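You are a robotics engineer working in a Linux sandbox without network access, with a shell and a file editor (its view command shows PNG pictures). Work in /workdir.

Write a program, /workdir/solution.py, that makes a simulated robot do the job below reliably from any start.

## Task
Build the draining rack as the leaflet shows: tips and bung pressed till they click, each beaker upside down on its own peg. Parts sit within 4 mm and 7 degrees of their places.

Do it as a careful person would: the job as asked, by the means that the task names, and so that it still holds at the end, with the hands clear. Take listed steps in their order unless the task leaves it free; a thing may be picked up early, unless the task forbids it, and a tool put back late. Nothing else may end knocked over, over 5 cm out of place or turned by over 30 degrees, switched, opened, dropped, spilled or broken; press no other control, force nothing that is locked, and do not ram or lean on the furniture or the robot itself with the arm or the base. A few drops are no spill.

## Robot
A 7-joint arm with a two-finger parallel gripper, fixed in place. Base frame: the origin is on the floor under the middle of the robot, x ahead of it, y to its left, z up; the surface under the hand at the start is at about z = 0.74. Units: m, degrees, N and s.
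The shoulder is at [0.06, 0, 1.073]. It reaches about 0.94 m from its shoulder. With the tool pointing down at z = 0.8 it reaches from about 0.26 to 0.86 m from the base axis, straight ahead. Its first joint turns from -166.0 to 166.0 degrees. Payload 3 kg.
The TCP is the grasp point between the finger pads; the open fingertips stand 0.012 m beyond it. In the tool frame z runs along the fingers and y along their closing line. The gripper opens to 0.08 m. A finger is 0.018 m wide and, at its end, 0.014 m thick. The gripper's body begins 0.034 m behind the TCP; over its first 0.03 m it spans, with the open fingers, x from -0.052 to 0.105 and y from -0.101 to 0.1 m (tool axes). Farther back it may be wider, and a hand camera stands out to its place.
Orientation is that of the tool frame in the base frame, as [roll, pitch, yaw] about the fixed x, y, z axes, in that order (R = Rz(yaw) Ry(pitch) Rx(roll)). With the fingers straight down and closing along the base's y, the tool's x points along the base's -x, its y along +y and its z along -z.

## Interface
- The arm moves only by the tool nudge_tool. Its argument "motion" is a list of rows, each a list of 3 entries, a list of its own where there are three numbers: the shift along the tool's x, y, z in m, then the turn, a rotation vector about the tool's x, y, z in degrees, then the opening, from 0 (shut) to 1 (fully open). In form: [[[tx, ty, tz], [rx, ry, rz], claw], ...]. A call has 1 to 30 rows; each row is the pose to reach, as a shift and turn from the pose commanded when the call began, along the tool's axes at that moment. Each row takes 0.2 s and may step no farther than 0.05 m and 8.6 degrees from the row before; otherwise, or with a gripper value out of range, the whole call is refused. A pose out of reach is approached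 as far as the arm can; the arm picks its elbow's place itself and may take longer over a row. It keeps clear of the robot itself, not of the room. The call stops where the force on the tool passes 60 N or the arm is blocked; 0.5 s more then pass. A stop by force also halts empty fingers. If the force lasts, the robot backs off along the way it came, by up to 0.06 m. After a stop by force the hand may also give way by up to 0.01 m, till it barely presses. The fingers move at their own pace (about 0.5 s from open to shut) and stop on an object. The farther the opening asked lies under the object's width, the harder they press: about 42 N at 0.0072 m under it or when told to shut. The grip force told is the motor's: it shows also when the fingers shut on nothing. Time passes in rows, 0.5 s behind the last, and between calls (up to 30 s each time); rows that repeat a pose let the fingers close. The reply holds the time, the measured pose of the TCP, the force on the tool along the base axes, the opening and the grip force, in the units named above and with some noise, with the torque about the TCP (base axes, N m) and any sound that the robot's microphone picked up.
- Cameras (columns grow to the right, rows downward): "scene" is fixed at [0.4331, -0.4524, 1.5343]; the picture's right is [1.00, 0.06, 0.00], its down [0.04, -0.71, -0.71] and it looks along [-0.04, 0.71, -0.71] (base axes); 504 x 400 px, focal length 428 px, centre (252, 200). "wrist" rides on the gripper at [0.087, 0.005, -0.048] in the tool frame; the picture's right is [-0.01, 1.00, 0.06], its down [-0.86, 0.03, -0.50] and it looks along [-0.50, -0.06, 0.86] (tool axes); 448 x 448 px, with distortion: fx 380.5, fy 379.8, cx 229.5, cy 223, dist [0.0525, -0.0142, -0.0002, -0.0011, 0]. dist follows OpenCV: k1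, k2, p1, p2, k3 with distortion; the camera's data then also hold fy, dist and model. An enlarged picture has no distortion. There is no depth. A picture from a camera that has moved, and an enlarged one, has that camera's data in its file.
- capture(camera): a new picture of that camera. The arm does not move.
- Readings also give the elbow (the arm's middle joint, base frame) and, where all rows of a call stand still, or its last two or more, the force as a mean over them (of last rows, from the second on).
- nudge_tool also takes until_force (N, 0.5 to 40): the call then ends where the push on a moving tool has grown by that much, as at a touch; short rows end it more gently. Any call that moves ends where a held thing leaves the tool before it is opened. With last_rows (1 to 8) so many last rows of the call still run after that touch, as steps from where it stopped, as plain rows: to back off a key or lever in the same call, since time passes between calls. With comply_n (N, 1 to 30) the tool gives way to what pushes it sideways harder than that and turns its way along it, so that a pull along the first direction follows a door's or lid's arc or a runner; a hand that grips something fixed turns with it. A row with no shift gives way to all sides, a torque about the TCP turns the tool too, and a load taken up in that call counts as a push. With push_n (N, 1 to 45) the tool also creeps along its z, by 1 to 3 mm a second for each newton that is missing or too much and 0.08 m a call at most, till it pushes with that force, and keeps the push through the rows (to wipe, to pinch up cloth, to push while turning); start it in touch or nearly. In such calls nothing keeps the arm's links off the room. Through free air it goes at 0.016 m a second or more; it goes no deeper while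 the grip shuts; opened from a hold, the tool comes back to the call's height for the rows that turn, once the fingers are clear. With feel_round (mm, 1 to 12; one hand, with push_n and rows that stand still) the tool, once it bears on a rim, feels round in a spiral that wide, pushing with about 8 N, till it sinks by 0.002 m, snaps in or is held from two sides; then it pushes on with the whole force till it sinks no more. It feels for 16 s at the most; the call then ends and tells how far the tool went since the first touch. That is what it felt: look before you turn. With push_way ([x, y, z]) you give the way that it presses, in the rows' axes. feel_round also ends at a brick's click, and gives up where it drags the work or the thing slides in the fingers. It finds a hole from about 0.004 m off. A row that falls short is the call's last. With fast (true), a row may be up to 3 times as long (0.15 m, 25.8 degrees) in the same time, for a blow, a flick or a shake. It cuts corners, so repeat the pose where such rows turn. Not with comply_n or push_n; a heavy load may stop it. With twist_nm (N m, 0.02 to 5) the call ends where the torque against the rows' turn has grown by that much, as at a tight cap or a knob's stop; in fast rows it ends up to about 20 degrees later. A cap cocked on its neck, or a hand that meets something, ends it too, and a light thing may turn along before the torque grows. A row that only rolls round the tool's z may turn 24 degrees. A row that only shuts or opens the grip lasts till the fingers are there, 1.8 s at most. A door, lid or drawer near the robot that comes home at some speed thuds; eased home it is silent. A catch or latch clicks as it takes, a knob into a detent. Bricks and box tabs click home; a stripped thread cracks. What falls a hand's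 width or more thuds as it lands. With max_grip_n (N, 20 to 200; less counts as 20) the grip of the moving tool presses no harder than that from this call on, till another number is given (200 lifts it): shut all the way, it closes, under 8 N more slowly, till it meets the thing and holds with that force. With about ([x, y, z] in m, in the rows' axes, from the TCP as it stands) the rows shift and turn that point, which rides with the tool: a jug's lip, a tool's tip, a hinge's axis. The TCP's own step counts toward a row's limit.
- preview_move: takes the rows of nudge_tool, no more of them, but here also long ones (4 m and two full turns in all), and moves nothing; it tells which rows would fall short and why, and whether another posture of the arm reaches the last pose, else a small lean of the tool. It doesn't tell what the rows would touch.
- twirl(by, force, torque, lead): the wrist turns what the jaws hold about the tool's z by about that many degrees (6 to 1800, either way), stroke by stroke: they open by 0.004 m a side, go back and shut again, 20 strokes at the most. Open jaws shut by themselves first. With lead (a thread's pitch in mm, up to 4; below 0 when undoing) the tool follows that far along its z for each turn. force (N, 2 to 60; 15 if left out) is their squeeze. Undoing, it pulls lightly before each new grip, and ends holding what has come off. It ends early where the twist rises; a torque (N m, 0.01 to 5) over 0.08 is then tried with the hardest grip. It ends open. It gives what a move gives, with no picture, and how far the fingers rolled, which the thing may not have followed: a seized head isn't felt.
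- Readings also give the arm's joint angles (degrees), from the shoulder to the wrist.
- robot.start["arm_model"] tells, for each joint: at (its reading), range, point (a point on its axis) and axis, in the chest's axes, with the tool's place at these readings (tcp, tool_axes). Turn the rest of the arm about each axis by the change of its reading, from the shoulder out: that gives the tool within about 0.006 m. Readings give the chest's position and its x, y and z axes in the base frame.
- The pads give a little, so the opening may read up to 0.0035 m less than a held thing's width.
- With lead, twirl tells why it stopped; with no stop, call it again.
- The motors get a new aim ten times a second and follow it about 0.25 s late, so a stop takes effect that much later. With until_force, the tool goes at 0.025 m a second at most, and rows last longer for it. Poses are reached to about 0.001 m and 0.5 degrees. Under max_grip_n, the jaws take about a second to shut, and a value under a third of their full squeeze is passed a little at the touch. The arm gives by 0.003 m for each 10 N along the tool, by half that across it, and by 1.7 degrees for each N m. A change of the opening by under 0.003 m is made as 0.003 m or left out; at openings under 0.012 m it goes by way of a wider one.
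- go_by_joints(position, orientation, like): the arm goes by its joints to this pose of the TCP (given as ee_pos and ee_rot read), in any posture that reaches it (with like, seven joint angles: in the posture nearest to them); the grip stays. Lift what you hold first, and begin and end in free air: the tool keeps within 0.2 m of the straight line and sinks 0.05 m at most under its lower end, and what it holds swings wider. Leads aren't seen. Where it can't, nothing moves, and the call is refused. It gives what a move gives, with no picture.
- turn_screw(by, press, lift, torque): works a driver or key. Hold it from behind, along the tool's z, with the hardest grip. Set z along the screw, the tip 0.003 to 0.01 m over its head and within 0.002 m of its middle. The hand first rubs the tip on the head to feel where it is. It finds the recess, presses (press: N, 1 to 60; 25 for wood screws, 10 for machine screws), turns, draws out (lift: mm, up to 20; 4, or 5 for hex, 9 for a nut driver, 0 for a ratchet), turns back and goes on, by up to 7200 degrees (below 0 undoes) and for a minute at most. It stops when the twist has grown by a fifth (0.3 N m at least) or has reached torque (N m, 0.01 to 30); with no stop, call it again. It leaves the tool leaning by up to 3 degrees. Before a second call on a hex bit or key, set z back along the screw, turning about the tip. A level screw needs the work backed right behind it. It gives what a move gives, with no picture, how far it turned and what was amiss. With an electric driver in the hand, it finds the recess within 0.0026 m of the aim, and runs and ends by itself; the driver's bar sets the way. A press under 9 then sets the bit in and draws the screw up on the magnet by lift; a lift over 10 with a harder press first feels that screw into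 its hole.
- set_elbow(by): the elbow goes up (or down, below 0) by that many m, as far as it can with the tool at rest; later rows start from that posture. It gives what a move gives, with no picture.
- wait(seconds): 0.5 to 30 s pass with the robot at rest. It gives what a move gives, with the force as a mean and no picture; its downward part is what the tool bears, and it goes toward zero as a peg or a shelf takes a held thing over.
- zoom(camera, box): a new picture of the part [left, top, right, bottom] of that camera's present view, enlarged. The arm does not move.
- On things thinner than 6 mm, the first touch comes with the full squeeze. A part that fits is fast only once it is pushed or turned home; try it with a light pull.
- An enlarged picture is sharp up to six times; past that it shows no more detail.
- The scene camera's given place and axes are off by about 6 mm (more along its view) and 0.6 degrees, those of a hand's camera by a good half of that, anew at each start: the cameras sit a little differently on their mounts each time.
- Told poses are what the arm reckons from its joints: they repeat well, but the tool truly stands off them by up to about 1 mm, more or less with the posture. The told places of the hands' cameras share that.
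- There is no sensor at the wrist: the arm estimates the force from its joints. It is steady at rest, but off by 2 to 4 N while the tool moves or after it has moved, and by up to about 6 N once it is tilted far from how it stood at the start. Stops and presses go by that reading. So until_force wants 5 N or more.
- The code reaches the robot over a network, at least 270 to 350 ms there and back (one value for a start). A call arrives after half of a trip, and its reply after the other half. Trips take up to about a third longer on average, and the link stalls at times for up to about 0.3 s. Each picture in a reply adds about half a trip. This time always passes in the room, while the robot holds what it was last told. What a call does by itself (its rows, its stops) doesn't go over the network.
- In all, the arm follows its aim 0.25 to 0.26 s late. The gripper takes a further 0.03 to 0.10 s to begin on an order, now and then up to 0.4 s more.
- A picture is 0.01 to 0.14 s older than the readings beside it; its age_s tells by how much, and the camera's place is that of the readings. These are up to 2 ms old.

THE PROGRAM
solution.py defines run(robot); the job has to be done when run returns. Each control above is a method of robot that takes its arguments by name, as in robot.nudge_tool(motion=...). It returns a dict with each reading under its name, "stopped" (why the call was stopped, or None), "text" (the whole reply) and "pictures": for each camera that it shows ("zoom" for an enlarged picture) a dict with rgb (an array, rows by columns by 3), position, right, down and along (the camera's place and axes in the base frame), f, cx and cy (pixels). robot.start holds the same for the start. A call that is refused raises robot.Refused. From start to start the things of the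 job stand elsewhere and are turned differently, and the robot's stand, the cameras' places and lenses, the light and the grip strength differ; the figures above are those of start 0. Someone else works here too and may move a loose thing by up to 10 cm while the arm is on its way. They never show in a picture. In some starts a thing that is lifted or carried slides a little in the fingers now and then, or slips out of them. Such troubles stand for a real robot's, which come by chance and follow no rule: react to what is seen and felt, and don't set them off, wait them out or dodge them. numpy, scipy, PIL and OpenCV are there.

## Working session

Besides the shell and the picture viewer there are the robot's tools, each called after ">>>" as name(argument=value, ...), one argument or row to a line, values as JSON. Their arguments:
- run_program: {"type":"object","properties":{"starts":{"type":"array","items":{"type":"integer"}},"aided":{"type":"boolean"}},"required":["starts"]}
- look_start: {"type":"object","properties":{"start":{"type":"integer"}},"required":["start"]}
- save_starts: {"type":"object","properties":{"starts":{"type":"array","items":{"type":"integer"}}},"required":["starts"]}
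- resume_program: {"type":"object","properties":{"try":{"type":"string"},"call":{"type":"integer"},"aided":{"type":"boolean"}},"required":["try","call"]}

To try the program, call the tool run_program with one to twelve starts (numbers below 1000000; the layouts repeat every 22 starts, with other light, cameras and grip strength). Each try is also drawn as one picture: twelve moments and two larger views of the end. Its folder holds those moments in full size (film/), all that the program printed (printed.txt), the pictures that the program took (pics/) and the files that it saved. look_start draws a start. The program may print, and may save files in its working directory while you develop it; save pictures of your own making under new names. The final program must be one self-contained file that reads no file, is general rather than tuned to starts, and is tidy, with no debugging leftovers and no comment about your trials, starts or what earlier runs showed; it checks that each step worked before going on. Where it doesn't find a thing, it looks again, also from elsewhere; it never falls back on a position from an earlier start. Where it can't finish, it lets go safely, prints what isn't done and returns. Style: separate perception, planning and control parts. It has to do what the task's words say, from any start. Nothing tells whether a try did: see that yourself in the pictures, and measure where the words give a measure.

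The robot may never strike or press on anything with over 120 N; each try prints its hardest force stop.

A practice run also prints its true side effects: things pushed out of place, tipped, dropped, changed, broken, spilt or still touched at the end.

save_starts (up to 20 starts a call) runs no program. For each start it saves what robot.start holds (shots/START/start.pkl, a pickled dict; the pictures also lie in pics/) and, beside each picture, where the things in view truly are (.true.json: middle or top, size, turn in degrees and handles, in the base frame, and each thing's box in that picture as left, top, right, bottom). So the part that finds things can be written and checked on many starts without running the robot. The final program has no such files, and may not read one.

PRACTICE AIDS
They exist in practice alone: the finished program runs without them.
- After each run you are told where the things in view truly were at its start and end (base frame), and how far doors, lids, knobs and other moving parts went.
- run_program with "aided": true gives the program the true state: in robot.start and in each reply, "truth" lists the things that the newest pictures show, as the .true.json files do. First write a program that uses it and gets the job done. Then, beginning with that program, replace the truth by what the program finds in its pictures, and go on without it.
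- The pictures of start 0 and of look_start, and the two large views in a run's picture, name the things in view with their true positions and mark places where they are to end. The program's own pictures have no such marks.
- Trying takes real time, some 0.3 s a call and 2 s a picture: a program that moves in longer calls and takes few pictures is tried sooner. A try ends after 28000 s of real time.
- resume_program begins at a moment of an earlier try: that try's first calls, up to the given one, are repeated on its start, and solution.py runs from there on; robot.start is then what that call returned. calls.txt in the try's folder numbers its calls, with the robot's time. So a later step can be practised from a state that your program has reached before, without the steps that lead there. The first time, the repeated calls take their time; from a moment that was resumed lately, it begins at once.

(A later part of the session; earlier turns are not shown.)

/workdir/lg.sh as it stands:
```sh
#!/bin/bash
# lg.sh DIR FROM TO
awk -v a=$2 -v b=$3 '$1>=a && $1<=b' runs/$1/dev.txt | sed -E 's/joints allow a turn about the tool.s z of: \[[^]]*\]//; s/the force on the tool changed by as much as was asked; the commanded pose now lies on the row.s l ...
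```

>>> run_program(
  starts=[11,12,13,14,23,24,25,26,27,28,29,30],
  aided=true,
)

```text
start 11: the program ran to its end; ended at 2869 s after 1705 calls; force stops 0; side effects: rack hoop1 on the floor; picture: runs/024_start11/film.png
truly, at the start (base frame, m): rack base middle [0.323, 0.466, 0.753], turned 53.0 degrees; plate hoop middle [0.582, 0.41, 0.785], turned -34.0 degrees; plate hoop middle [0.621, 0.384, 0.785], turned -34.0 degrees; plate hoop middle [0.66, 0.358, 0.785], turned -34.0 degrees; cup peg middle [0.614, 0.462, 0.788], turned 120.0 degrees; yellow beaker middle [0.11, 0.67, 0.774], turned 54.0 degrees; cup peg middle [0.67, 0.454, 0.788], turned 114.0 degrees; green beaker middle [0.135, 0.756, 0.774], turned -124.0 degrees; cup peg middle [0.729, 0.407, 0.789], turned -34.0 degrees; blue beaker middle [0.197, 0.736, 0.774], turned 106.0 degrees; cup peg middle [0.775, 0.376, 0.789], turned -34.0 degrees; red beaker middle [0.065, 0.788, 0.774], turned 158.0 degrees; chopstick pot middle [0.017, 0.709, 0.779], turned -76.0 degrees; pot insert middle [0.726, 0.331, 0.79], turned 159.0 degrees; sponge dish middle [0.552, 0.315, 0.753], turned -106.0 degrees; dish grate middle [0.648, 0.248, 0.759], turned -169.0 degrees
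truly, at the end (base frame, m): rack base middle [0.324, 0.467, 0.753], turned 53.0 degrees; plate hoop middle [0.276, 0.336, 0.796], turned 53.0 degrees; plate hoop middle [0.318, 0.391, 0.796], turned 53.0 degrees; yellow beaker middle [0.223, 0.405, 0.823], turned 154.0 degrees; cup peg middle [0.268, 0.464, 0.8], turned 139.0 degrees; green beaker middle [0.135, 0.756, 0.774], turned -124.0 degrees; cup peg middle [0.312, 0.523, 0.801], turned -47.0 degrees; blue beaker middle [0.197, 0.736, 0.774], turned 106.0 degrees; red beaker middle [0.354, 0.58, 0.823], turned 140.0 degrees; chopstick pot middle [0.35, 0.433, 0.791], turned 8.0 degrees; pot insert middle [0.35, 0.433, 0.805], turned -64.0 degrees; sponge dish middle [0.401, 0.501, 0.764], turned -127.0 degrees; dish grate middle [0.401, 0.499, 0.774], turned -127.0 degrees; peg tip middle [0.05, 0.613, 0.748], turned 15.0 degrees; drain bung middle [0.436, 0.546, 0.773], turned -76.0 degrees; parts tray middle [0.65, 0.341, 0.747], turned -34.0 degrees
real 4708 s, cpu 307 s, 1698 calls
bung 86 ok 168; hoop 223 FAIL 268; pot 307 ok 338; insert 350 ok 405; peg 463 ok 491; tip 577 FAIL 1041; tip no drop FAIL 1573; beaker 1644 ok 1673

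start 12: the program ran to its end; ended at 2384 s after 940 calls; force stops 1, the hardest at 60 N; side effects: none; picture: runs/024_start12/film.png
truly, at the start (base frame, m): rack base middle [0.505, 0.377, 0.756], turned -55.0 degrees; plate hoop middle [0.669, 0.127, 0.789], turned -67.0 degrees; plate hoop middle [0.687, 0.081, 0.789], turned -67.0 degrees; plate hoop middle [0.706, 0.036, 0.789], turned -67.0 degrees; cup peg middle [0.749, 0.148, 0.793], turned -67.0 degrees; blue beaker middle [0.433, 0.59, 0.777], turned -160.0 degrees; cup peg middle [0.772, 0.094, 0.793], turned -67.0 degrees; yellow beaker middle [0.332, 0.673, 0.777], turned 159.0 degrees; cup peg middle [0.794, 0.04, 0.793], turned -67.0 degrees; red beaker middle [0.42, 0.742, 0.773], turned -33.0 degrees; cup peg middle [0.823, -0.035, 0.792], turned 92.0 degrees; green beaker middle [0.245, 0.662, 0.777], turned -96.0 degrees; chopstick pot middle [0.312, 0.577, 0.783], turned 148.0 degrees; pot insert middle [0.769, -0.023, 0.794], turned -82.0 degrees; sponge dish middle [0.59, 0.085, 0.756], turned -156.0 degrees; dish grate middle [0.68, -0.061, 0.761], turned 178.0 degrees
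truly, at the end (base frame, m): rack base middle [0.505, 0.377, 0.756], turned -54.0 degrees; plate hoop middle [0.392, 0.461, 0.8], turned -54.0 degrees; plate hoop middle [0.41, 0.435, 0.8], turned -56.0 degrees; plate hoop middle [0.432, 0.406, 0.8], turned -54.0 degrees; cup peg middle [0.66, 0.358, 0.748], turned -152.0 degrees; blue beaker middle [0.475, 0.495, 0.829], turned 48.0 degrees; yellow beaker middle [0.519, 0.434, 0.829], turned 129.0 degrees; red beaker middle [0.564, 0.371, 0.829], turned -45.0 degrees; green beaker middle [0.245, 0.662, 0.777], turned -96.0 degrees; chopstick pot middle [0.463, 0.362, 0.795], turned -152.0 degrees; pot insert middle [0.463, 0.36, 0.81], turned -38.0 degrees; sponge dish middle [0.551, 0.179, 0.767], turned -125.0 degrees; dish grate middle [0.68, -0.061, 0.761], turned 178.0 degrees; peg tip middle [0.255, 0.464, 0.751], turned -90.0 degrees; drain bung middle [0.551, 0.238, 0.768], turned 106.0 degrees; leaflet middle [0.716, 0.53, 0.873], turned -61.0 degrees
real 4091 s, cpu 782 s, 940 calls
dish 66 FAIL 126; bung 140 ok 222; hoop 291 ok 356; pot 391 ok 531; peg 563 FAIL 697; tip 762 ok 848; beaker 882 ok 913

start 13: the program ran to its end; ended at 1475 s after 676 calls; force stops 1, the hardest at 60 N; side effects: none; picture: runs/024_start13/film.png
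truly, at the start (base frame, m): rack base middle [0.461, 0.398, 0.761], turned -135.0 degrees; plate hoop middle [0.648, 0.26, 0.796], turned -69.0 degrees; plate hoop middle [0.667, 0.212, 0.796], turned -69.0 degrees; plate hoop middle [0.686, 0.164, 0.796], turned -69.0 degrees; cup peg middle [0.732, 0.26, 0.8], turned -121.0 degrees; yellow beaker middle [0.437, 0.657, 0.784], turned 117.0 degrees; cup peg middle [0.756, 0.224, 0.801], turned -69.0 degrees; red beaker middle [0.231, 0.722, 0.784], turned 131.0 degrees; cup peg middle [0.779, 0.166, 0.801], turned -69.0 degrees; green beaker middle [0.388, 0.709, 0.784], turned 4.0 degrees; cup peg middle [0.802, 0.108, 0.801], turned -69.0 degrees; blue beaker middle [0.309, 0.788, 0.784], turned 157.0 degrees; chopstick pot middle [0.332, 0.627, 0.79], turned -10.0 degrees; pot insert middle [0.671, 0.048, 0.802], turned -102.0 degrees; sponge dish middle [0.573, 0.161, 0.761], turned -53.0 degrees; dish grate middle [0.593, 0.055, 0.767], turned -89.0 degrees
truly, at the end (base frame, m): rack base middle [0.461, 0.398, 0.761], turned -135.0 degrees; plate hoop middle [0.532, 0.533, 0.809], turned 46.0 degrees; plate hoop middle [0.506, 0.507, 0.809], turned 45.0 degrees; plate hoop middle [0.479, 0.48, 0.809], turned 45.0 degrees; cup peg middle [0.701, 0.42, 0.753], turned -114.0 degrees; yellow beaker middle [0.391, 0.899, 0.771], turned -49.0 degrees; cup peg middle [0.525, 0.393, 0.814], turned -51.0 degrees; red beaker middle [0.321, 0.609, 0.784], turned 120.0 degrees; cup peg middle [0.58, 0.451, 0.813], turned -38.0 degrees; green beaker middle [0.388, 0.709, 0.784], turned 4.0 degrees; cup peg middle [0.466, 0.336, 0.813], turned -39.0 degrees; blue beaker middle [0.309, 0.788, 0.784], turned 157.0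 degrees; chopstick pot middle [0.783, -0.087, 0.773], turned 165.0 degrees; pot insert middle [0.779, -0.105, 0.763], turned 159.0 degrees; sponge dish middle [0.372, 0.375, 0.773], turned 45.0 degrees; dish grate middle [0.373, 0.375, 0.784], turned 45.0 degrees
py", line 2223, in new
    return fn(old, self, *a, **k)
  File "solution.py", line 2258, in f
    return old(self, *a, **k)
  File "solution.py", line 1866, in search_near
    scene.find_parts(views, scene.spots(place, reach), anyhow=True)
    ~~~~~~~~~~~~~~~~^^^^^^^^^^^^^^^^^^^^^^^^^^^^^^^^^^^^^^^^^^^^^^^
  File "solution.py", line 2223, in new
    return fn(old, self, *a, **k)
  File "solution.py", line 2236, in _fp
    r = old(self, *a, **k)
  File "solution.py", line 1143, in find_parts
    scores = {part: self.score(part, views) for part in found}
                    ~~~~~~~~~~^^^^^^^^^^^^^
  File "solution.py", line 1091, in score
    return own_edges(part, views, self.things()) * tinted * min(part.sightings / min(len(views) / 3, 2), 1)
                                                                ~~~~~~~~~~~~~~~^~~~~~~~~~~~~~~~~~~~~~~~
ZeroDivisionError: float division by zero

real 2590 s, cpu 355 s, 676 calls
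bung 81 ok 113; grate 125 ok 155; hoop 217 ok 251; peg 352 FAIL 443; tip 482 FAIL 595; beaker 609 ?

start 14: the program ran to its end; ended at 2170 s after 887 calls; force stops 0; side effects: none; picture: runs/024_start14/film.png
truly, at the start (base frame, m): rack base middle [0.483, 0.301, 0.747], turned -146.0 degrees; plate hoop middle [0.659, 0.18, 0.782], turned -55.0 degrees; plate hoop middle [0.688, 0.138, 0.782], turned -55.0 degrees; plate hoop middle [0.718, 0.096, 0.782], turned -55.0 degrees; cup peg middle [0.738, 0.22, 0.786], turned -55.0 degrees; green beaker middle [0.494, 0.576, 0.769], turned -137.0 degrees; cup peg middle [0.773, 0.169, 0.786], turned -55.0 degrees; red beaker middle [0.329, 0.675, 0.769], turned -111.0 degrees; cup peg middle [0.799, 0.145, 0.785], turned 13.0 degrees; blue beaker middle [0.505, 0.77, 0.765], turned 130.0 degrees; cup peg middle [0.843, 0.068, 0.786], turned -55.0 degrees; yellow beaker middle [0.385, 0.559, 0.769], turned 137.0 degrees; chopstick pot middle [0.414, 0.641, 0.776], turned -98.0 degrees; pot insert middle [0.781, 0.031, 0.787], turned 69.0 degrees; sponge dish middle [0.603, 0.09, 0.747], turned 27.0 degrees; dish grate middle [0.667, 0.001, 0.753], turned -42.0 degrees
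truly, at the end (base frame, m): rack base middle [0.483, 0.301, 0.747], turned -146.0 degrees; plate hoop middle [0.579, 0.422, 0.794], turned 34.0 degrees; plate hoop middle [0.623, 0.198, 0.744], turned 125.0 degrees; plate hoop middle [0.547, 0.4, 0.794], turned 35.0 degrees; cup peg middle [0.61, 0.329, 0.799], turned -40.0 degrees; green beaker middle [0.61, 0.33, 0.824], turned -147.0 degrees; cup peg middle [0.544, 0.284, 0.799], turned 25.0 degrees; red beaker middle [0.545, 0.285, 0.824], turned -150.0 degrees; cup peg middle [0.41, 0.194, 0.799], turned 85.0 degrees; blue beaker middle [0.509, 0.736, 0.757], turned 146.0 degrees; cup peg middle [0.477, 0.239, 0.799], turned -28.0 degrees; yellow beaker middle [0.41, 0.193, 0.824], turned 99.0 degrees; chopstick pot middle [0.468, 0.345, 0.788], turned 148.0 degrees; pot insert middle [0.468, 0.345, 0.804], turned 163.0 degrees; sponge dish middle [0.392, 0.293, 0.759], turned 34.0 degrees; dish grate middle [0.392, 0.293, 0.769], turned 34.0 degrees
real 3802 s, cpu 647 s, 887 calls
hoop 185 FAIL 290; pot 305 ok 386; peg 531 ok 624; tip 661 ok 698; beaker 818 FAIL 859

start 23: the program ran to its end; ended at 3490 s after 1413 calls; force stops 0; side effects: none; picture: runs/024_start23/film.png
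truly, at the start (base frame, m): rack base middle [0.467, 0.45, 0.753], turned -49.0 degrees; plate hoop middle [0.569, 0.239, 0.786], turned -39.0 degrees; plate hoop middle [0.606, 0.209, 0.786], turned -39.0 degrees; plate hoop middle [0.643, 0.178, 0.786], turned -39.0 degrees; cup peg middle [0.647, 0.284, 0.789], turned -6.0 degrees; red beaker middle [0.278, 0.721, 0.774], turned -18.0 degrees; cup peg middle [0.674, 0.258, 0.79], turned -39.0 degrees; yellow beaker middle [0.379, 0.766, 0.774], turned 4.0 degrees; cup peg middle [0.718, 0.222, 0.79], turned -39.0 degrees; blue beaker middle [0.36, 0.689, 0.774], turned 26.0 degrees; cup peg middle [0.748, 0.17, 0.789], turned 28.0 degrees; green beaker middle [0.224, 0.782, 0.774], turned 81.0 degrees; chopstick pot middle [0.243, 0.849, 0.78], turned -84.0 degrees; pot insert middle [0.68, 0.143, 0.791], turned -64.0 degrees; sponge dish middle [0.543, 0.143, 0.753], turned -129.0 degrees; dish grate middle [0.625, 0.07, 0.759], turned -153.0 degrees
truly, at the end (base frame, m): rack base middle [0.468, 0.45, 0.753], turned -49.0 degrees; plate hoop middle [0.369, 0.498, 0.797], turned 131.0 degrees; plate hoop middle [0.62, 0.26, 0.786], turned -46.0 degrees; plate hoop middle [0.346, 0.525, 0.797], turned -49.0 degrees; cup peg middle [0.702, 0.389, 0.746], turned 33.0 degrees; red beaker middle [0.426, 0.563, 0.826], turned -40.0 degrees; cup peg middle [0.595, 0.499, 0.746], turned 61.0 degrees; yellow beaker middle [0.379, 0.766, 0.774], turned 4.0 degrees; blue beaker middle [0.36, 0.689, 0.774], turned 26.0 degrees; green beaker middle [0.225, 0.788, 0.774], turned 81.0 degrees; chopstick pot middle [0.428, 0.431, 0.792], turned 78.0 degrees; pot insert middle [0.428, 0.431, 0.806], turned -82.0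 degrees; sponge dish middle [0.518, 0.31, 0.765], turned -141.0 degrees; dish grate middle [0.639, 0.107, 0.759], turned -162.0 degrees; peg tip middle [0.19, 0.678, 0.748], turned 150.0 degrees; peg tip middle [0.06, 0.725, 0.744], turned 52.0 degrees
real 5608 s, cpu 1394 s, 1413 calls
dish 64 FAIL 124; bung 138 FAIL 629; hoop 732 FAIL 781; pot 796 ok 810; insert 822 ok 926; peg 951 FAIL 1045; peg no drop FAIL 1107; peg no drop FAIL 1346

start 24: the program ran to its end; ended at 2508 s after 1027 calls; force stops 2, the hardest at 60 N; side effects: none; picture: runs/024_start24/film.png
truly, at the start (base frame, m): rack base middle [0.561, 0.234, 0.746], turned -165.0 degrees; plate hoop middle [0.664, -0.07, 0.78], turned -91.0 degrees; plate hoop middle [0.663, -0.119, 0.78], turned -91.0 degrees; plate hoop middle [0.662, -0.169, 0.78], turned -91.0 degrees; cup peg middle [0.759, -0.101, 0.784], turned 81.0 degrees; yellow beaker middle [0.639, 0.509, 0.768], turned 110.0 degrees; cup peg middle [0.747, -0.142, 0.785], turned -91.0 degrees; green beaker middle [0.617, 0.431, 0.768], turned -179.0 degrees; cup peg middle [0.746, -0.177, 0.784], turned -107.0 degrees; blue beaker middle [0.71, 0.605, 0.764], turned -36.0 degrees; cup peg middle [0.735, -0.237, 0.784], turned 107.0 degrees; red beaker middle [0.537, 0.577, 0.768], turned 0.0 degrees; chopstick pot middle [0.389, 0.546, 0.77], turned -107.0 degrees; pot insert middle [0.672, -0.222, 0.786], turned -11.0 degrees; sponge dish middle [0.566, -0.097, 0.746], turned 8.0 degrees; dish grate middle [0.553, -0.231, 0.752], turned -91.0 degrees
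truly, at the end (base frame, m): rack base middle [0.56, 0.235, 0.746], turned -165.0 degrees; plate hoop middle [0.686, 0.313, 0.792], turned 14.0 degrees; plate hoop middle [0.651, 0.304, 0.792], turned 14.0 degrees; plate hoop middle [0.561, -0.038, 0.744], turned -91.0 degrees; yellow beaker middle [0.685, 0.22, 0.821], turned 92.0 degrees; green beaker middle [0.61, 0.2, 0.821], turned -71.0 degrees; blue beaker middle [0.533, 0.18, 0.821], turned -81.0 degrees; red beaker middle [0.459, 0.161, 0.821], turned -78.0 degrees; chopstick pot middle [0.561, 0.281, 0.786], turned -164.0 degrees; pot insert middle [0.561, 0.28, 0.802], turned 43.0 degrees; sponge dish middle [0.475, 0.258, 0.758], turned -165.0 degrees; dish grate middle [0.476, 0.258, 0.768], turned 15.0 degrees; drain bung middle [0.411, 0.241, 0.759], turned -11.0 degrees; leaflet middle [0.89, 0.201, 0.863], turned -85.0 degrees; parts tray middle [0.642, -0.17, 0.74], turned -91.0 degrees
real 4095 s, cpu 655 s, 1027 calls
dish 62 ok 93; bung 106 ok 131; grate 143 ok 173; hoop 234 FAIL 327; pot 341 ok 543; peg 676 ok 756; tip 815 ok 852; beaker 991 ok 1021

start 25: the program ran to its end; ended at 1653 s after 625 calls; force stops 0; side effects: none; picture: runs/024_start25/film.png
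truly, at the start (base frame, m): rack base middle [0.538, -0.036, 0.763], turned -100.0 degrees; plate hoop middle [0.504, -0.267, 0.794], turned -84.0 degrees; plate hoop middle [0.51, -0.314, 0.794], turned -84.0 degrees; plate hoop middle [0.515, -0.36, 0.794], turned -84.0 degrees; cup peg middle [0.58, -0.287, 0.798], turned 59.0 degrees; red beaker middle [0.704, 0.411, 0.784], turned -130.0 degrees; cup peg middle [0.568, -0.334, 0.798], turned 110.0 degrees; yellow beaker middle [0.62, 0.381, 0.784], turned 131.0 degrees; cup peg middle [0.614, -0.367, 0.798], turned 98.0 degrees; blue beaker middle [0.799, 0.314, 0.779], turned -57.0 degrees; cup peg middle [0.627, -0.425, 0.798], turned -16.0 degrees; green beaker middle [0.586, 0.295, 0.784], turned -120.0 degrees; chopstick pot middle [0.527, 0.238, 0.789], turned -76.0 degrees; pot insert middle [0.55, -0.45, 0.8], turned 110.0 degrees; sponge dish middle [0.429, -0.296, 0.763], turned -85.0 degrees; dish grate middle [0.42, -0.461, 0.768], turned 9.0 degrees
truly, at the end (base frame, m): rack base middle [0.537, -0.036, 0.763], turned -100.0 degrees; plate hoop middle [0.519, 0.102, 0.806], turned -100.0 degrees; plate hoop middle [0.514, 0.068, 0.806], turned -100.0 degrees; plate hoop middle [0.507, 0.034, 0.806], turned 80.0 degrees; cup peg middle [0.67, -0.207, 0.755], turned -21.0 degrees; red beaker middle [0.599, 0.065, 0.833], turned -159.0 degrees; cup peg middle [0.651, -0.207, 0.755], turned -9.0 degrees; yellow beaker middle [0.586, -0.008, 0.833], turned 94.0 degrees; blue beaker middle [0.799, 0.314, 0.779], turned -57.0 degrees; green beaker middle [0.586, 0.295, 0.784], turned -120.0 degrees; chopstick pot middle [0.499, -0.018, 0.8], turned -51.0 degrees; pot insert middle [0.499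, -0.018, 0.815], turned 149.0 degrees; sponge dish middle [0.485, -0.101, 0.774], turned -100.0 degrees; dish grate middle [0.484, -0.101, 0.783], turned -100.0 degrees; peg tip middle [0.646, 0.26, 0.758], turned -46.0 degrees; peg tip middle [0.461, 0.333, 0.754], turned -10.0 degrees
real 3164 s, cpu 522 s, 625 calls
grate 120 ok 149; hoop 209 ok 270; pot 282 ok 311; insert 323 ok 336; peg 348 FAIL 466; peg no drop FAIL 527

start 26: the program ran to its end; ended at 1976 s after 826 calls; force stops 1, the hardest at 60 N; side effects: none; picture: runs/024_start26/film.png
truly, at the start (base frame, m): rack base middle [0.535, 0.122, 0.762], turned -87.0 degrees; plate hoop middle [0.539, -0.111, 0.797], turned -78.0 degrees; plate hoop middle [0.549, -0.161, 0.797], turned -78.0 degrees; plate hoop middle [0.56, -0.212, 0.797], turned -78.0 degrees; cup peg middle [0.643, -0.08, 0.801], turned -116.0 degrees; yellow beaker middle [0.62, 0.377, 0.785], turned 139.0 degrees; cup peg middle [0.639, -0.165, 0.802], turned -78.0 degrees; red beaker middle [0.73, 0.556, 0.781], turned 161.0 degrees; cup peg middle [0.652, -0.226, 0.802], turned -78.0 degrees; green beaker middle [0.632, 0.51, 0.785], turned -46.0 degrees; cup peg middle [0.647, -0.262, 0.801], turned -179.0 degrees; blue beaker middle [0.533, 0.52, 0.785], turned -64.0 degrees; chopstick pot middle [0.53, 0.42, 0.791], turned 164.0 degrees; pot insert middle [0.566, -0.273, 0.803], turned 66.0 degrees; sponge dish middle [0.442, -0.169, 0.762], turned -112.0 degrees; dish grate middle [0.449, -0.264, 0.768], turned 9.0 degrees
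truly, at the end (base frame, m): rack base middle [0.535, 0.122, 0.762], turned -87.0 degrees; plate hoop middle [0.483, 0.267, 0.81], turned -87.0 degrees; plate hoop middle [0.485, 0.228, 0.81], turned -86.0 degrees; plate hoop middle [0.486, 0.191, 0.81], turned 92.0 degrees; yellow beaker middle [0.577, 0.247, 0.84], turned 115.0 degrees; red beaker middle [0.581, 0.164, 0.84], turned -126.0 degrees; green beaker middle [0.585, 0.085, 0.84], turned -81.0 degrees; cup peg middle [0.589, 0.004, 0.814], turned -154.0 degrees; blue beaker middle [0.533, 0.52, 0.785], turned -64.0 degrees; chopstick pot middle [0.489, 0.133, 0.803], turned 152.0 degrees; pot insert middle [0.489, 0.132, 0.819], turned -157.0 degrees; sponge dish middle [0.494, 0.04, 0.775], turned -87.0 degrees; dish grate middle [0.495, 0.04, 0.785], turned 93.0 degrees; peg tip middle [0.552, 0.272, 0.769], turned -101.0 degrees; drain bung middle [0.475, 0.215, 0.773], turned -60.0 degrees; parts tray middle [0.54, -0.218, 0.756], turned -78.0 degrees
real 5307 s, cpu 1705 s, 826 calls
dish 63 ok 94; bung 106 FAIL 163; hoop 278 ok 380; insert 411 ok 491; peg 575 ok 609; tip 698 FAIL 758

start 27: the program ran to its end; ended at 2880 s after 1095 calls; force stops 0; side effects: none; picture: runs/024_start27/film.png
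truly, at the start (base frame, m): rack base middle [0.548, 0.336, 0.751], turned -51.0 degrees; plate hoop middle [0.635, 0.134, 0.785], turned -57.0 degrees; plate hoop middle [0.662, 0.092, 0.785], turned -57.0 degrees; plate hoop middle [0.689, 0.05, 0.785], turned -57.0 degrees; cup peg middle [0.695, 0.155, 0.788], turned 123.0 degrees; red beaker middle [0.381, 0.644, 0.773], turned -7.0 degrees; cup peg middle [0.734, 0.136, 0.788], turned 45.0 degrees; blue beaker middle [0.443, 0.79, 0.769], turned -42.0 degrees; cup peg middle [0.777, 0.069, 0.789], turned -57.0 degrees; yellow beaker middle [0.231, 0.503, 0.769], turned 116.0 degrees; cup peg middle [0.793, 0.035, 0.788], turned -13.0 degrees; green beaker middle [0.365, 0.496, 0.773], turned -147.0 degrees; chopstick pot middle [0.482, 0.578, 0.779], turned -89.0 degrees; pot insert middle [0.728, -0.001, 0.79], turned -61.0 degrees; sponge dish middle [0.567, 0.056, 0.751], turned 14.0 degrees; dish grate middle [0.652, -0.048, 0.757], turned -31.0 degrees
truly, at the end (base frame, m): rack base middle [0.555, 0.337, 0.751], turned -50.0 degrees; plate hoop middle [0.43, 0.417, 0.797], turned -49.0 degrees; plate hoop middle [0.453, 0.39, 0.797], turned -50.0 degrees; plate hoop middle [0.465, 0.369, 0.806], turned -47.0 degrees; red beaker middle [0.515, 0.456, 0.826], turned -20.0 degrees; blue beaker middle [0.565, 0.398, 0.826], turned 56.0 degrees; cup peg middle [0.616, 0.337, 0.801], turned -59.0 degrees; yellow beaker middle [0.129, 0.737, 0.769], turned 131.0 degrees; cup peg middle [0.721, 0.376, 0.743], turned 53.0 degrees; green beaker middle [0.359, 0.325, 0.769], turned -144.0 degrees; chopstick pot middle [0.514, 0.318, 0.791], turned -9.0 degrees; pot insert middle [0.515, 0.318, 0.806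], turned -33.0 degrees; sponge dish middle [0.572, 0.249, 0.763], turned -50.0 degrees; dish grate middle [0.656, -0.062, 0.757], turned -41.0 degrees; peg tip middle [0.245, 0.592, 0.746], turned 44.0 degrees; peg tip middle [0.501, 0.41, 0.758], turned 80.0 degrees
real 5657 s, cpu 1235 s, 1095 calls
bung 104 FAIL 163; grate no drop FAIL 493; hoop 565 FAIL 624; pot 638 ok 778; peg 881 FAIL 905; tip 988 FAIL 1044

start 28: the program ran to its end; ended at 2372 s after 1107 calls; force stops 0; side effects: none; picture: runs/024_start28/film.png
truly, at the start (base frame, m): rack base middle [0.458, 0.292, 0.753], turned -159.0 degrees; plate hoop middle [0.629, 0.164, 0.786], turned -57.0 degrees; plate hoop middle [0.655, 0.124, 0.786], turned -57.0 degrees; plate hoop middle [0.682, 0.084, 0.786], turned -57.0 degrees; cup peg middle [0.703, 0.199, 0.79], turned -57.0 degrees; green beaker middle [0.224, 0.544, 0.775], turned -141.0 degrees; cup peg middle [0.735, 0.151, 0.79], turned -57.0 degrees; red beaker middle [0.223, 0.644, 0.775], turned -136.0 degrees; cup peg middle [0.776, 0.126, 0.789], turned 114.0 degrees; blue beaker middle [0.365, 0.762, 0.771], turned 58.0 degrees; cup peg middle [0.797, 0.054, 0.79], turned -57.0 degrees; yellow beaker middle [0.11, 0.541, 0.771], turned -77.0 degrees; chopstick pot middle [0.274, 0.705, 0.78], turned -25.0 degrees; pot insert middle [0.689, -0.01, 0.791], turned -58.0 degrees; sponge dish middle [0.564, 0.064, 0.753], turned -75.0 degrees; dish grate middle [0.613, -0.045, 0.759], turned -56.0 degrees
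truly, at the end (base frame, m): rack base middle [0.457, 0.291, 0.753], turned -159.0 degrees; plate hoop middle [0.569, 0.381, 0.798], turned 21.0 degrees; plate hoop middle [0.536, 0.368, 0.798], turned 22.0 degrees; plate hoop middle [0.504, 0.355, 0.798], turned 22.0 degrees; green beaker middle [0.578, 0.291, 0.825], turned 178.0 degrees; cup peg middle [0.509, 0.265, 0.802], turned 44.0 degrees; red beaker middle [0.223, 0.644, 0.775], turned -136.0 degrees; blue beaker middle [0.439, 0.237, 0.825], turned 89.0 degrees; yellow beaker middle [0.369, 0.211, 0.825], turned -135.0 degrees; chopstick pot middle [0.453, 0.335, 0.792], turned 33.0 degrees; pot insert middle [0.453, 0.335, 0.807], turned -22.0 degrees; sponge dish middle [0.372, 0.303, 0.765], turned 21.0 degrees; dish grate middle [0.372, 0.304, 0.774], turned 21.0 degrees; peg tip middle [0.351, 0.286, 0.775], turned -127.0 degrees; drain bung middle [0.314, 0.281, 0.766], turned 43.0 degrees; parts tray middle [0.665, 0.072, 0.748], turned -57.0 degrees
real 3623 s, cpu 493 s, 1107 calls
bung 79 ok 150; hoop 232 ok 389; pot 401 ok 517; peg 573 ok 637; tip 746 FAIL 948; beaker 1050 ok 1080

start 29: the program ran to its end; ended at 1634 s after 795 calls; force stops 0; side effects: none; picture: runs/024_start29/film.png
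truly, at the start (base frame, m): rack base middle [0.464, 0.18, 0.764], turned -92.0 degrees; plate hoop middle [0.517, -0.041, 0.797], turned -83.0 degrees; plate hoop middle [0.522, -0.089, 0.797], turned -83.0 degrees; plate hoop middle [0.528, -0.136, 0.797], turned -83.0 degrees; cup peg middle [0.598, -0.043, 0.801], turned -83.0 degrees; yellow beaker middle [0.548, 0.549, 0.786], turned 117.0 degrees; cup peg middle [0.605, -0.1, 0.801], turned -83.0 degrees; red beaker middle [0.456, 0.616, 0.786], turned 74.0 degrees; cup peg middle [0.601, -0.132, 0.8], turned -99.0 degrees; green beaker middle [0.582, 0.465, 0.786], turned 10.0 degrees; cup peg middle [0.621, -0.195, 0.8], turned 2.0 degrees; blue beaker middle [0.657, 0.583, 0.782], turned -147.0 degrees; chopstick pot middle [0.283, 0.588, 0.787], turned -147.0 degrees; pot insert middle [0.565, -0.209, 0.802], turned -68.0 degrees; sponge dish middle [0.43, -0.117, 0.764], turned 170.0 degrees; dish grate middle [0.429, -0.224, 0.77], turned -70.0 degrees
truly, at the end (base frame, m): rack base middle [0.463, 0.179, 0.764], turned -92.0 degrees; plate hoop middle [0.426, 0.316, 0.808], turned -92.0 degrees; plate hoop middle [0.425, 0.281, 0.808], turned -92.0 degrees; plate hoop middle [0.423, 0.246, 0.808], turned -92.0 degrees; yellow beaker middle [0.51, 0.289, 0.836], turned 106.0 degrees; red beaker middle [0.507, 0.215, 0.836], turned 33.0 degrees; green beaker middle [0.504, 0.14, 0.836], turned -11.0 degrees; blue beaker middle [0.503, 0.067, 0.836], turned -146.0 degrees; chopstick pot middle [0.421, 0.192, 0.803], turned -25.0 degrees; pot insert middle [0.421, 0.192, 0.818], turned -39.0 degrees; sponge dish middle [0.418, 0.106, 0.776], turned -93.0 degrees; dish grate middle [0.418,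 0.106, 0.786], turned -91.0 degrees; drain bung middle [0.416, 0.044, 0.777], turned -31.0 degrees; parts tray middle [0.508, -0.139, 0.759], turned -83.0 degrees; leaflet middle [0.793, 0.245, 0.882], turned -79.0 degrees
real 2448 s, cpu 233 s, 795 calls
dish 65 ok 95; bung 107 ok 152; hoop 231 ok 265; pot 277 ok 306; insert 318 ok 372; peg 410 ok 464; tip 593 ok 680; beaker 756 ok 769

start 30: the program ran to its end; ended at 1781 s after 825 calls; force stops 0; side effects: none; picture: runs/024_start30/film.png
truly, at the start (base frame, m): rack base middle [0.558, 0.265, 0.747], turned -88.0 degrees; plate hoop middle [0.606, 0.036, 0.778], turned -99.0 degrees; plate hoop middle [0.599, -0.011, 0.778], turned -99.0 degrees; plate hoop middle [0.591, -0.057, 0.778], turned -99.0 degrees; cup peg middle [0.683, 0.011, 0.783], turned -99.0 degrees; red beaker middle [0.546, 0.507, 0.768], turned 64.0 degrees; cup peg middle [0.689, -0.026, 0.782], turned -145.0 degrees; blue beaker middle [0.546, 0.596, 0.768], turned -163.0 degrees; cup peg middle [0.666, -0.101, 0.783], turned -99.0 degrees; green beaker middle [0.532, 0.671, 0.768], turned -130.0 degrees; cup peg middle [0.657, -0.157, 0.783], turned -99.0 degrees; yellow beaker middle [0.46, 0.532, 0.768], turned 170.0 degrees; chopstick pot middle [0.429, 0.667, 0.773], turned 177.0 degrees; pot insert middle [0.615, -0.163, 0.787], turned -2.0 degrees; sponge dish middle [0.483, -0.022, 0.747], turned -110.0 degrees; dish grate middle [0.492, -0.125, 0.752], turned 41.0 degrees
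truly, at the end (base frame, m): rack base middle [0.558, 0.264, 0.747], turned -87.0 degrees; plate hoop middle [0.511, 0.396, 0.79], turned -88.0 degrees; plate hoop middle [0.512, 0.361, 0.79], turned 94.0 degrees; plate hoop middle [0.514, 0.326, 0.79], turned -87.0 degrees; red beaker middle [0.596, 0.377, 0.817], turned 112.0 degrees; blue beaker middle [0.601, 0.304, 0.817], turned 175.0 degrees; green beaker middle [0.603, 0.229, 0.817], turned 173.0 degrees; yellow beaker middle [0.606, 0.155, 0.817], turned 130.0 degrees; chopstick pot middle [0.517, 0.274, 0.784], turned 143.0 degrees; pot insert middle [0.516, 0.273, 0.799], turned 41.0 degrees; sponge dish middle [0.521, 0.188, 0.758], turned -88.0 degrees; dish grate middle [0.52, 0.189, 0.767], turned 93.0 degrees; drain bung middle [0.523, 0.127, 0.759], turned -107.0 degrees; leaflet middle [0.831, 0.191, 0.864], turned -79.0 degrees; parts tray middle [0.572, -0.059, 0.741], turned -98.0 degrees
real 2943 s, cpu 379 s, 825 calls
hoop 160 ok 310; peg 458 ok 519; tip 627 ok 662; beaker 718 ok 798
```

```bash
cd /workdir && python3 ev.py dish,bung,grate,hoop runs/024* | grep FAILED | cut -c1-620
```

```text
* 11 @223 hoop h70: STOP! EVERY nowhere! FAILED
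* 12 @66 dish h124: STOP! F(551,179,768 s.62 t90) noroom!+ FAILED
* 14 @185 hoop h137: STOP! F(623,198,744 s.42 t99) . noroom!+ FAILED
* 23 @64 dish h124: STOP! Fhoop(573,234,785 s.54 t3) F(528,295,756 s.43 t178) noroom! FAILED
* 23 @138 bung h38: STOP! F(476,395,762 s.44 t89) T@149(Seat 89>90 c9) F(795,-48,748 s.65 t91) T@176(Spot 91>3 c9) F(221,782,818 s.54 t0) T@203(Seat 0>0 c1) nogo! T@273(Seat 0>0 c1) nogo! T@347(Seat 0>0 c1) nogo! T@420(Seat 1>0 c1) nogo! T@493(Seat 1>0 c3) nogo! T@567(Seat 1>0 c3) nogo! FAILED
* 23 @732 hoop h62: STOP! Fpeg(701,389,746 s.52 t94) Fpeg(718,259,788 s.29 t2) Fpeg(682,296,793 s.32 t13) Fpeg(791,139,748 s.28 t93) EVERY Finsert(670,181,800 s.56 t11) Finsert(670,181,800 s.57 t11) Fpeg(697,271,791 s.30 t10) Fpeg(654,309,801 s.27 t11) nowhere! FAILED
* 24 @234 hoop h138: STOP! EVERY F(561,-38,746 s.50 t100) F(562,-38,745 s.49 t100) noroom!+ FAILED
* 26 @106 bung h76: STOP! F(476,215,773 s.51 t89) noroom! FAILED
* 27 @104 bung h50: STOP! F(548,254,766 s.59 t93) noroom! FAILED
* 27 @565 hoop h44: STOP! F(458,370,804 s.32 t10) noroom!+ FAILED
```

```bash
cd /workdir && python3 ev.py peg,tip,beaker,pot,insert runs/024* | grep FAILED | cut -c1-620; tail -22 runs/024_start13/dev.txt | head -5 | cut -c1-200; grep -n "SEARCH_NEAR\|TAKE\|found\|down" runs/024_start13/dev.txt | tail -8 | cut -c1-200
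```

```text
* 11 @577 tip h135: STOP! F(27,536,748 s.58 t89) T@587(Spot 89>36 c11) F(-193,705,745 s.77 t1) T@612(Seat 1>0 c0) nogo! T@685(Seat 2>0 c0) nogo! T@760(Seat 3>0 c0) nogo! T@833(Seat 3>0 c0) nogo! T@906(Seat 3>0 c0) nogo! T@979(Seat 3>0 c0) nogo! FAILED
* 12 @563 peg h65: STOP! F(661,358,749 s.41 t93) . . . noroom!+ FAILED
* 13 @352 peg h69: STOP! F(700,421,753 s.34 t94) . noroom!+ FAILED
* 13 @482 tip h137: STOP! F(484,449,768 s.54 t3) Tbeaker@492(Spot 1>0 c0) . noroom!+ FAILED
* 14 @818 beaker h164: STOP! F(508,773,765 s.74 t0) T@824(Seat 0>0 c12) F(509,737,755 s.59 t94) noroom! FAILED
* 23 @951 peg h64: STOP! F(595,499,746 s.39 t92) . noroom!+ FAILED
* 25 @348 peg h64: STOP! F(652,-208,756 s.50 t92) . . noroom!+ FAILED
* 26 @698 tip h153: STOP! F(552,272,770 s.57 t3) noroom! FAILED
* 27 @881 peg h46: STOP! F(718,375,748 s.33 t87) noroom!+ noway! EVERY noway! nowhere! FAILED
* 27 @988 tip h152: STOP! F(500,411,759 s.56 t1) noroom! FAILED
* 28 @746 tip h150: STOP! F(138,534,744 s.74 t179) T@756(Spot 179>114 c14) F(766,-176,747 s.56 t90) T@785(Spot 90>36 c10) F(768,-176,744 s.77 t178) T@810(Spot 178>114 c12) F(769,-181,747 s.58 t91) T@837(Spot 91>36 c10) F(770,-176,744 s.74 t179) T@862(Spot 179>114 c13) F(760,-185,747 s.56 t90) T@889(Seat 90>0 c13) EVERY nowhere! FAILED
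676   > nudge 6  t1475 [ 696.8   -2.  1143.7] F [-0.4 -1.3 -2.3] w79.5 g0 j3 0
676 SEARCH_NEAR [390.2 900.9 770.5]
676 rack [ 0.  0. -0.] [0. 0. 0.] q 0.00 s 0.00
676 PRINT py", line 2223, in new
    return fn(old, self, *a, **k)
723:619 found beaker [438.3 440.2 808.4] score 0.28>0.27 tilt 178
726:619 TAKE beaker [438.3 440.2 808.4] Seat tilt 178>94 cost 13.8 pitch 116 w 56 real 2299
741:635 down [ 0.   0.1 -2.7] [-0.  -0.3  0.3]
744:637 SEARCH_NEAR [780.4 -91.  770.1]
769:675 found beaker [390.2 900.9 770.5] score 0.75>0.75 tilt 95
771:675 found beaker [390.2 900.9 770.5] score 0.75>0.75 tilt 95
776:676 SEARCH_NEAR [390.2 900.9 770.5]
790:    scores = {part: self.score(part, views) for part in found}
```

```bash
cd /workdir && cat show.py; ./lg.sh 024_start11 606 634 | grep -v go_by | cut -c1-170
```

```text
from lib import *
r=Run(sys.argv[1]); ns=[int(a) for a in sys.argv[3:]]
ns=[min(r.shots,key=lambda m:abs(m-n)) for n in ns]
save('/tmp/s.png',[label(r.view(n).rgb,n) for n in ns],int(sys.argv[2]))
607 > nudge 7 t1226 [-208.6 668.3 969.6] F [-1.1 1.4 -0.1] w28.1 g0 j3 9
609 > nudge 13 t1230 [-145.4 667.2 969.6] F [-0.7 0.4 0.3] w28.1 g0 j3 20
612 rack [0. 0. 0.1] [0. 0. 0.] q 0.00 s 0.00
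612 found tip [-192.7 704.8 745.1] score 0.79>0.77 tilt 1
612 missing [] level 738.2 scale 0.938 [82. 155.5 -111.5 45.1]
612 TAKE tip [-192.7 704.8 745.1] Seat tilt 1>0 cost 0.9 pitch 0 w 19 real 2001
613 > nudge 21 t1241 [-217.1 644.5 901.8] F [-1.5 0.9 -0.4] w28.1 g0 j3 2
615 > nudge 11 t1245 [-192.9 704.4 796.6] F [-0.9 0.4 -0.3] w28.1 g0 j3 15
616 update tip True 2 [-0.2 0.3 0.1] [0.5 1.3 0.1] q 0.82 z 0.2 tilt 2.3
617 > nudge 4 t1247 [-193. 704.5 771.4] F [-0.9 0.1 0. ] w28.1 g0 j3 15
618 > nudge 6 {'until_force': 8} t1249 [-193.1 705. 753.1] F [-1.3 -0.3 -0.1] w28.1 g0 j3 15
619 update tip True 3 [0. 0.1 -0.1] [-0.5 -0.1 -0.4] q 0.79 z 0.1 tilt 1.8
620 > nudge 2 {'max_grip_n': 200} t1251 [-193. 704.9 753.1] F [-1.2 -0.4 -0.1] w17.5 g67 j3 15
621 > nudge 5 t1253 [-192.9 705. 782.8] F [-1.8 1.3 -0.3] w17.5 g67 j3 16
622 hand tip 0 w 17.5 r 0.90 | [0. 0. 0.] [-0. 0.1 -0. ] q 0.90 | [0. 0. 0.] [-0. 0.1 -0. ] q 0.91 | [0. 0. 0.1] [-0. 0.7 -0. ] q 0.92
623 > nudge 18 t1258 [267. 462.4 878.4] F [-0.2 2.4 -0.7] w17.3 g67 j3 7
624 hand tip 0 w 17.3 r 0.90 | [0.6 0. 0.3] [-0. 0.1 -0. ] q 0.83 | [-0.1 0. 1. ] [-0. 0. -0.] q 0.94 | [-0.9 -0. 1.5] [-0. -0.1 -0. ] q 0.94
624 rack [0. -0.2 -0.5] [-0. -0. -0.1] q 0.84 s 0.41
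624 peg [-0.8 0.2 0. ] q 0.63
625 > nudge 1 t1259 [267. 464.5 873.5] F [-0.1 1.9 0.5] w17.3 g67 j3 7
626 > nudge 8 {'until_force': 7} t1261 [267.4 465.3 862.8] F [-0.6 0.5 1.4] w17.3 g67 j3 7 stopped in row 6: TOUCH
626 touch [0.4 0.8 8.9] [0.1 -0.3 0.3]
627 > nudge 3 t1263 [267.6 466.3 862.8] F [-1.3 0. 13.4] w17.3 g67 j3 7
628 > nudge 3 t1264 [267.8 466.6 862.8] F [-2.4 -0.5 25.6] w17.3 g67 j3 7
629 > nudge 3 t1266 [267.2 466.2 862.7] F [-1.7 0.1 33.9] w17.3 g66 j3 7
630 > nudge 3 t1267 [267.6 466.3 862.7] F [-2.3 -0.1 42.1] w17.3 g67 j3 7
631 > nudge 3 t1268 [267.2 466.3 862.7] F [-1.7 -0.4 50.1] w17.3 g67 j3 7
632 > nudge 5 t1270 [266.9 465.4 862.9] F [-1.2 0.7 -0.1] w17.3 g67 j3 7
632 pressed [-0.1 0.9 9. ] [-0. 0. -0.] False
633 > nudge 4 t1272 [267. 464.5 877.9] F [-1.2 1.1 -0.7] w17.3 g67 j3 8
634 hand tip 0 w 17.3 r 0.90 | [0.1 0. 0.1] [-0. 0. -0.] q 0.90 | [-0.1 0. 0.3] [-0. 0. -0.] q 0.91 | [-0.6 0. 0.6] [-0. 0.1 -0. ] q 0.94
```

```bash
cd /workdir && python3 t_near.py 024_start11:577 024_start11:600 024_start28:770 024_start28:825 | cut -c1-250
```

```text
024_start11:577 ['tip'] 4 2s FOUND tip [ 27 535 747] t89 s0.58 | best [ 27 535 748] t89 s0.58 [ 25 534 745] t18 s0.35 [ 27 535 745] t169 s0.25
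024_start11:600 ['tip'] 4 1s FOUND tip [-192  704  745] t1 s0.77 | best [-192  704  744] t179 s0.79 [-192  704  745] t1 s0.77 [-191  703  746] t86 s0.29
024_start28:770 ['tip'] 4 1s FOUND tip [ 765 -176  747] t90 s0.56 | best [ 765 -176  747] t90 s0.56 [ 766 -176  744] t16 s0.36 [ 766 -177  744] t163 s0.31
024_start28:825 ['tip'] 4 1s FOUND tip [ 769 -181  747] t91 s0.58 | best [ 769 -180  747] t90 s0.56 [ 769 -181  745] t18 s0.38 [ 769 -181  744] t162 s0.33
```

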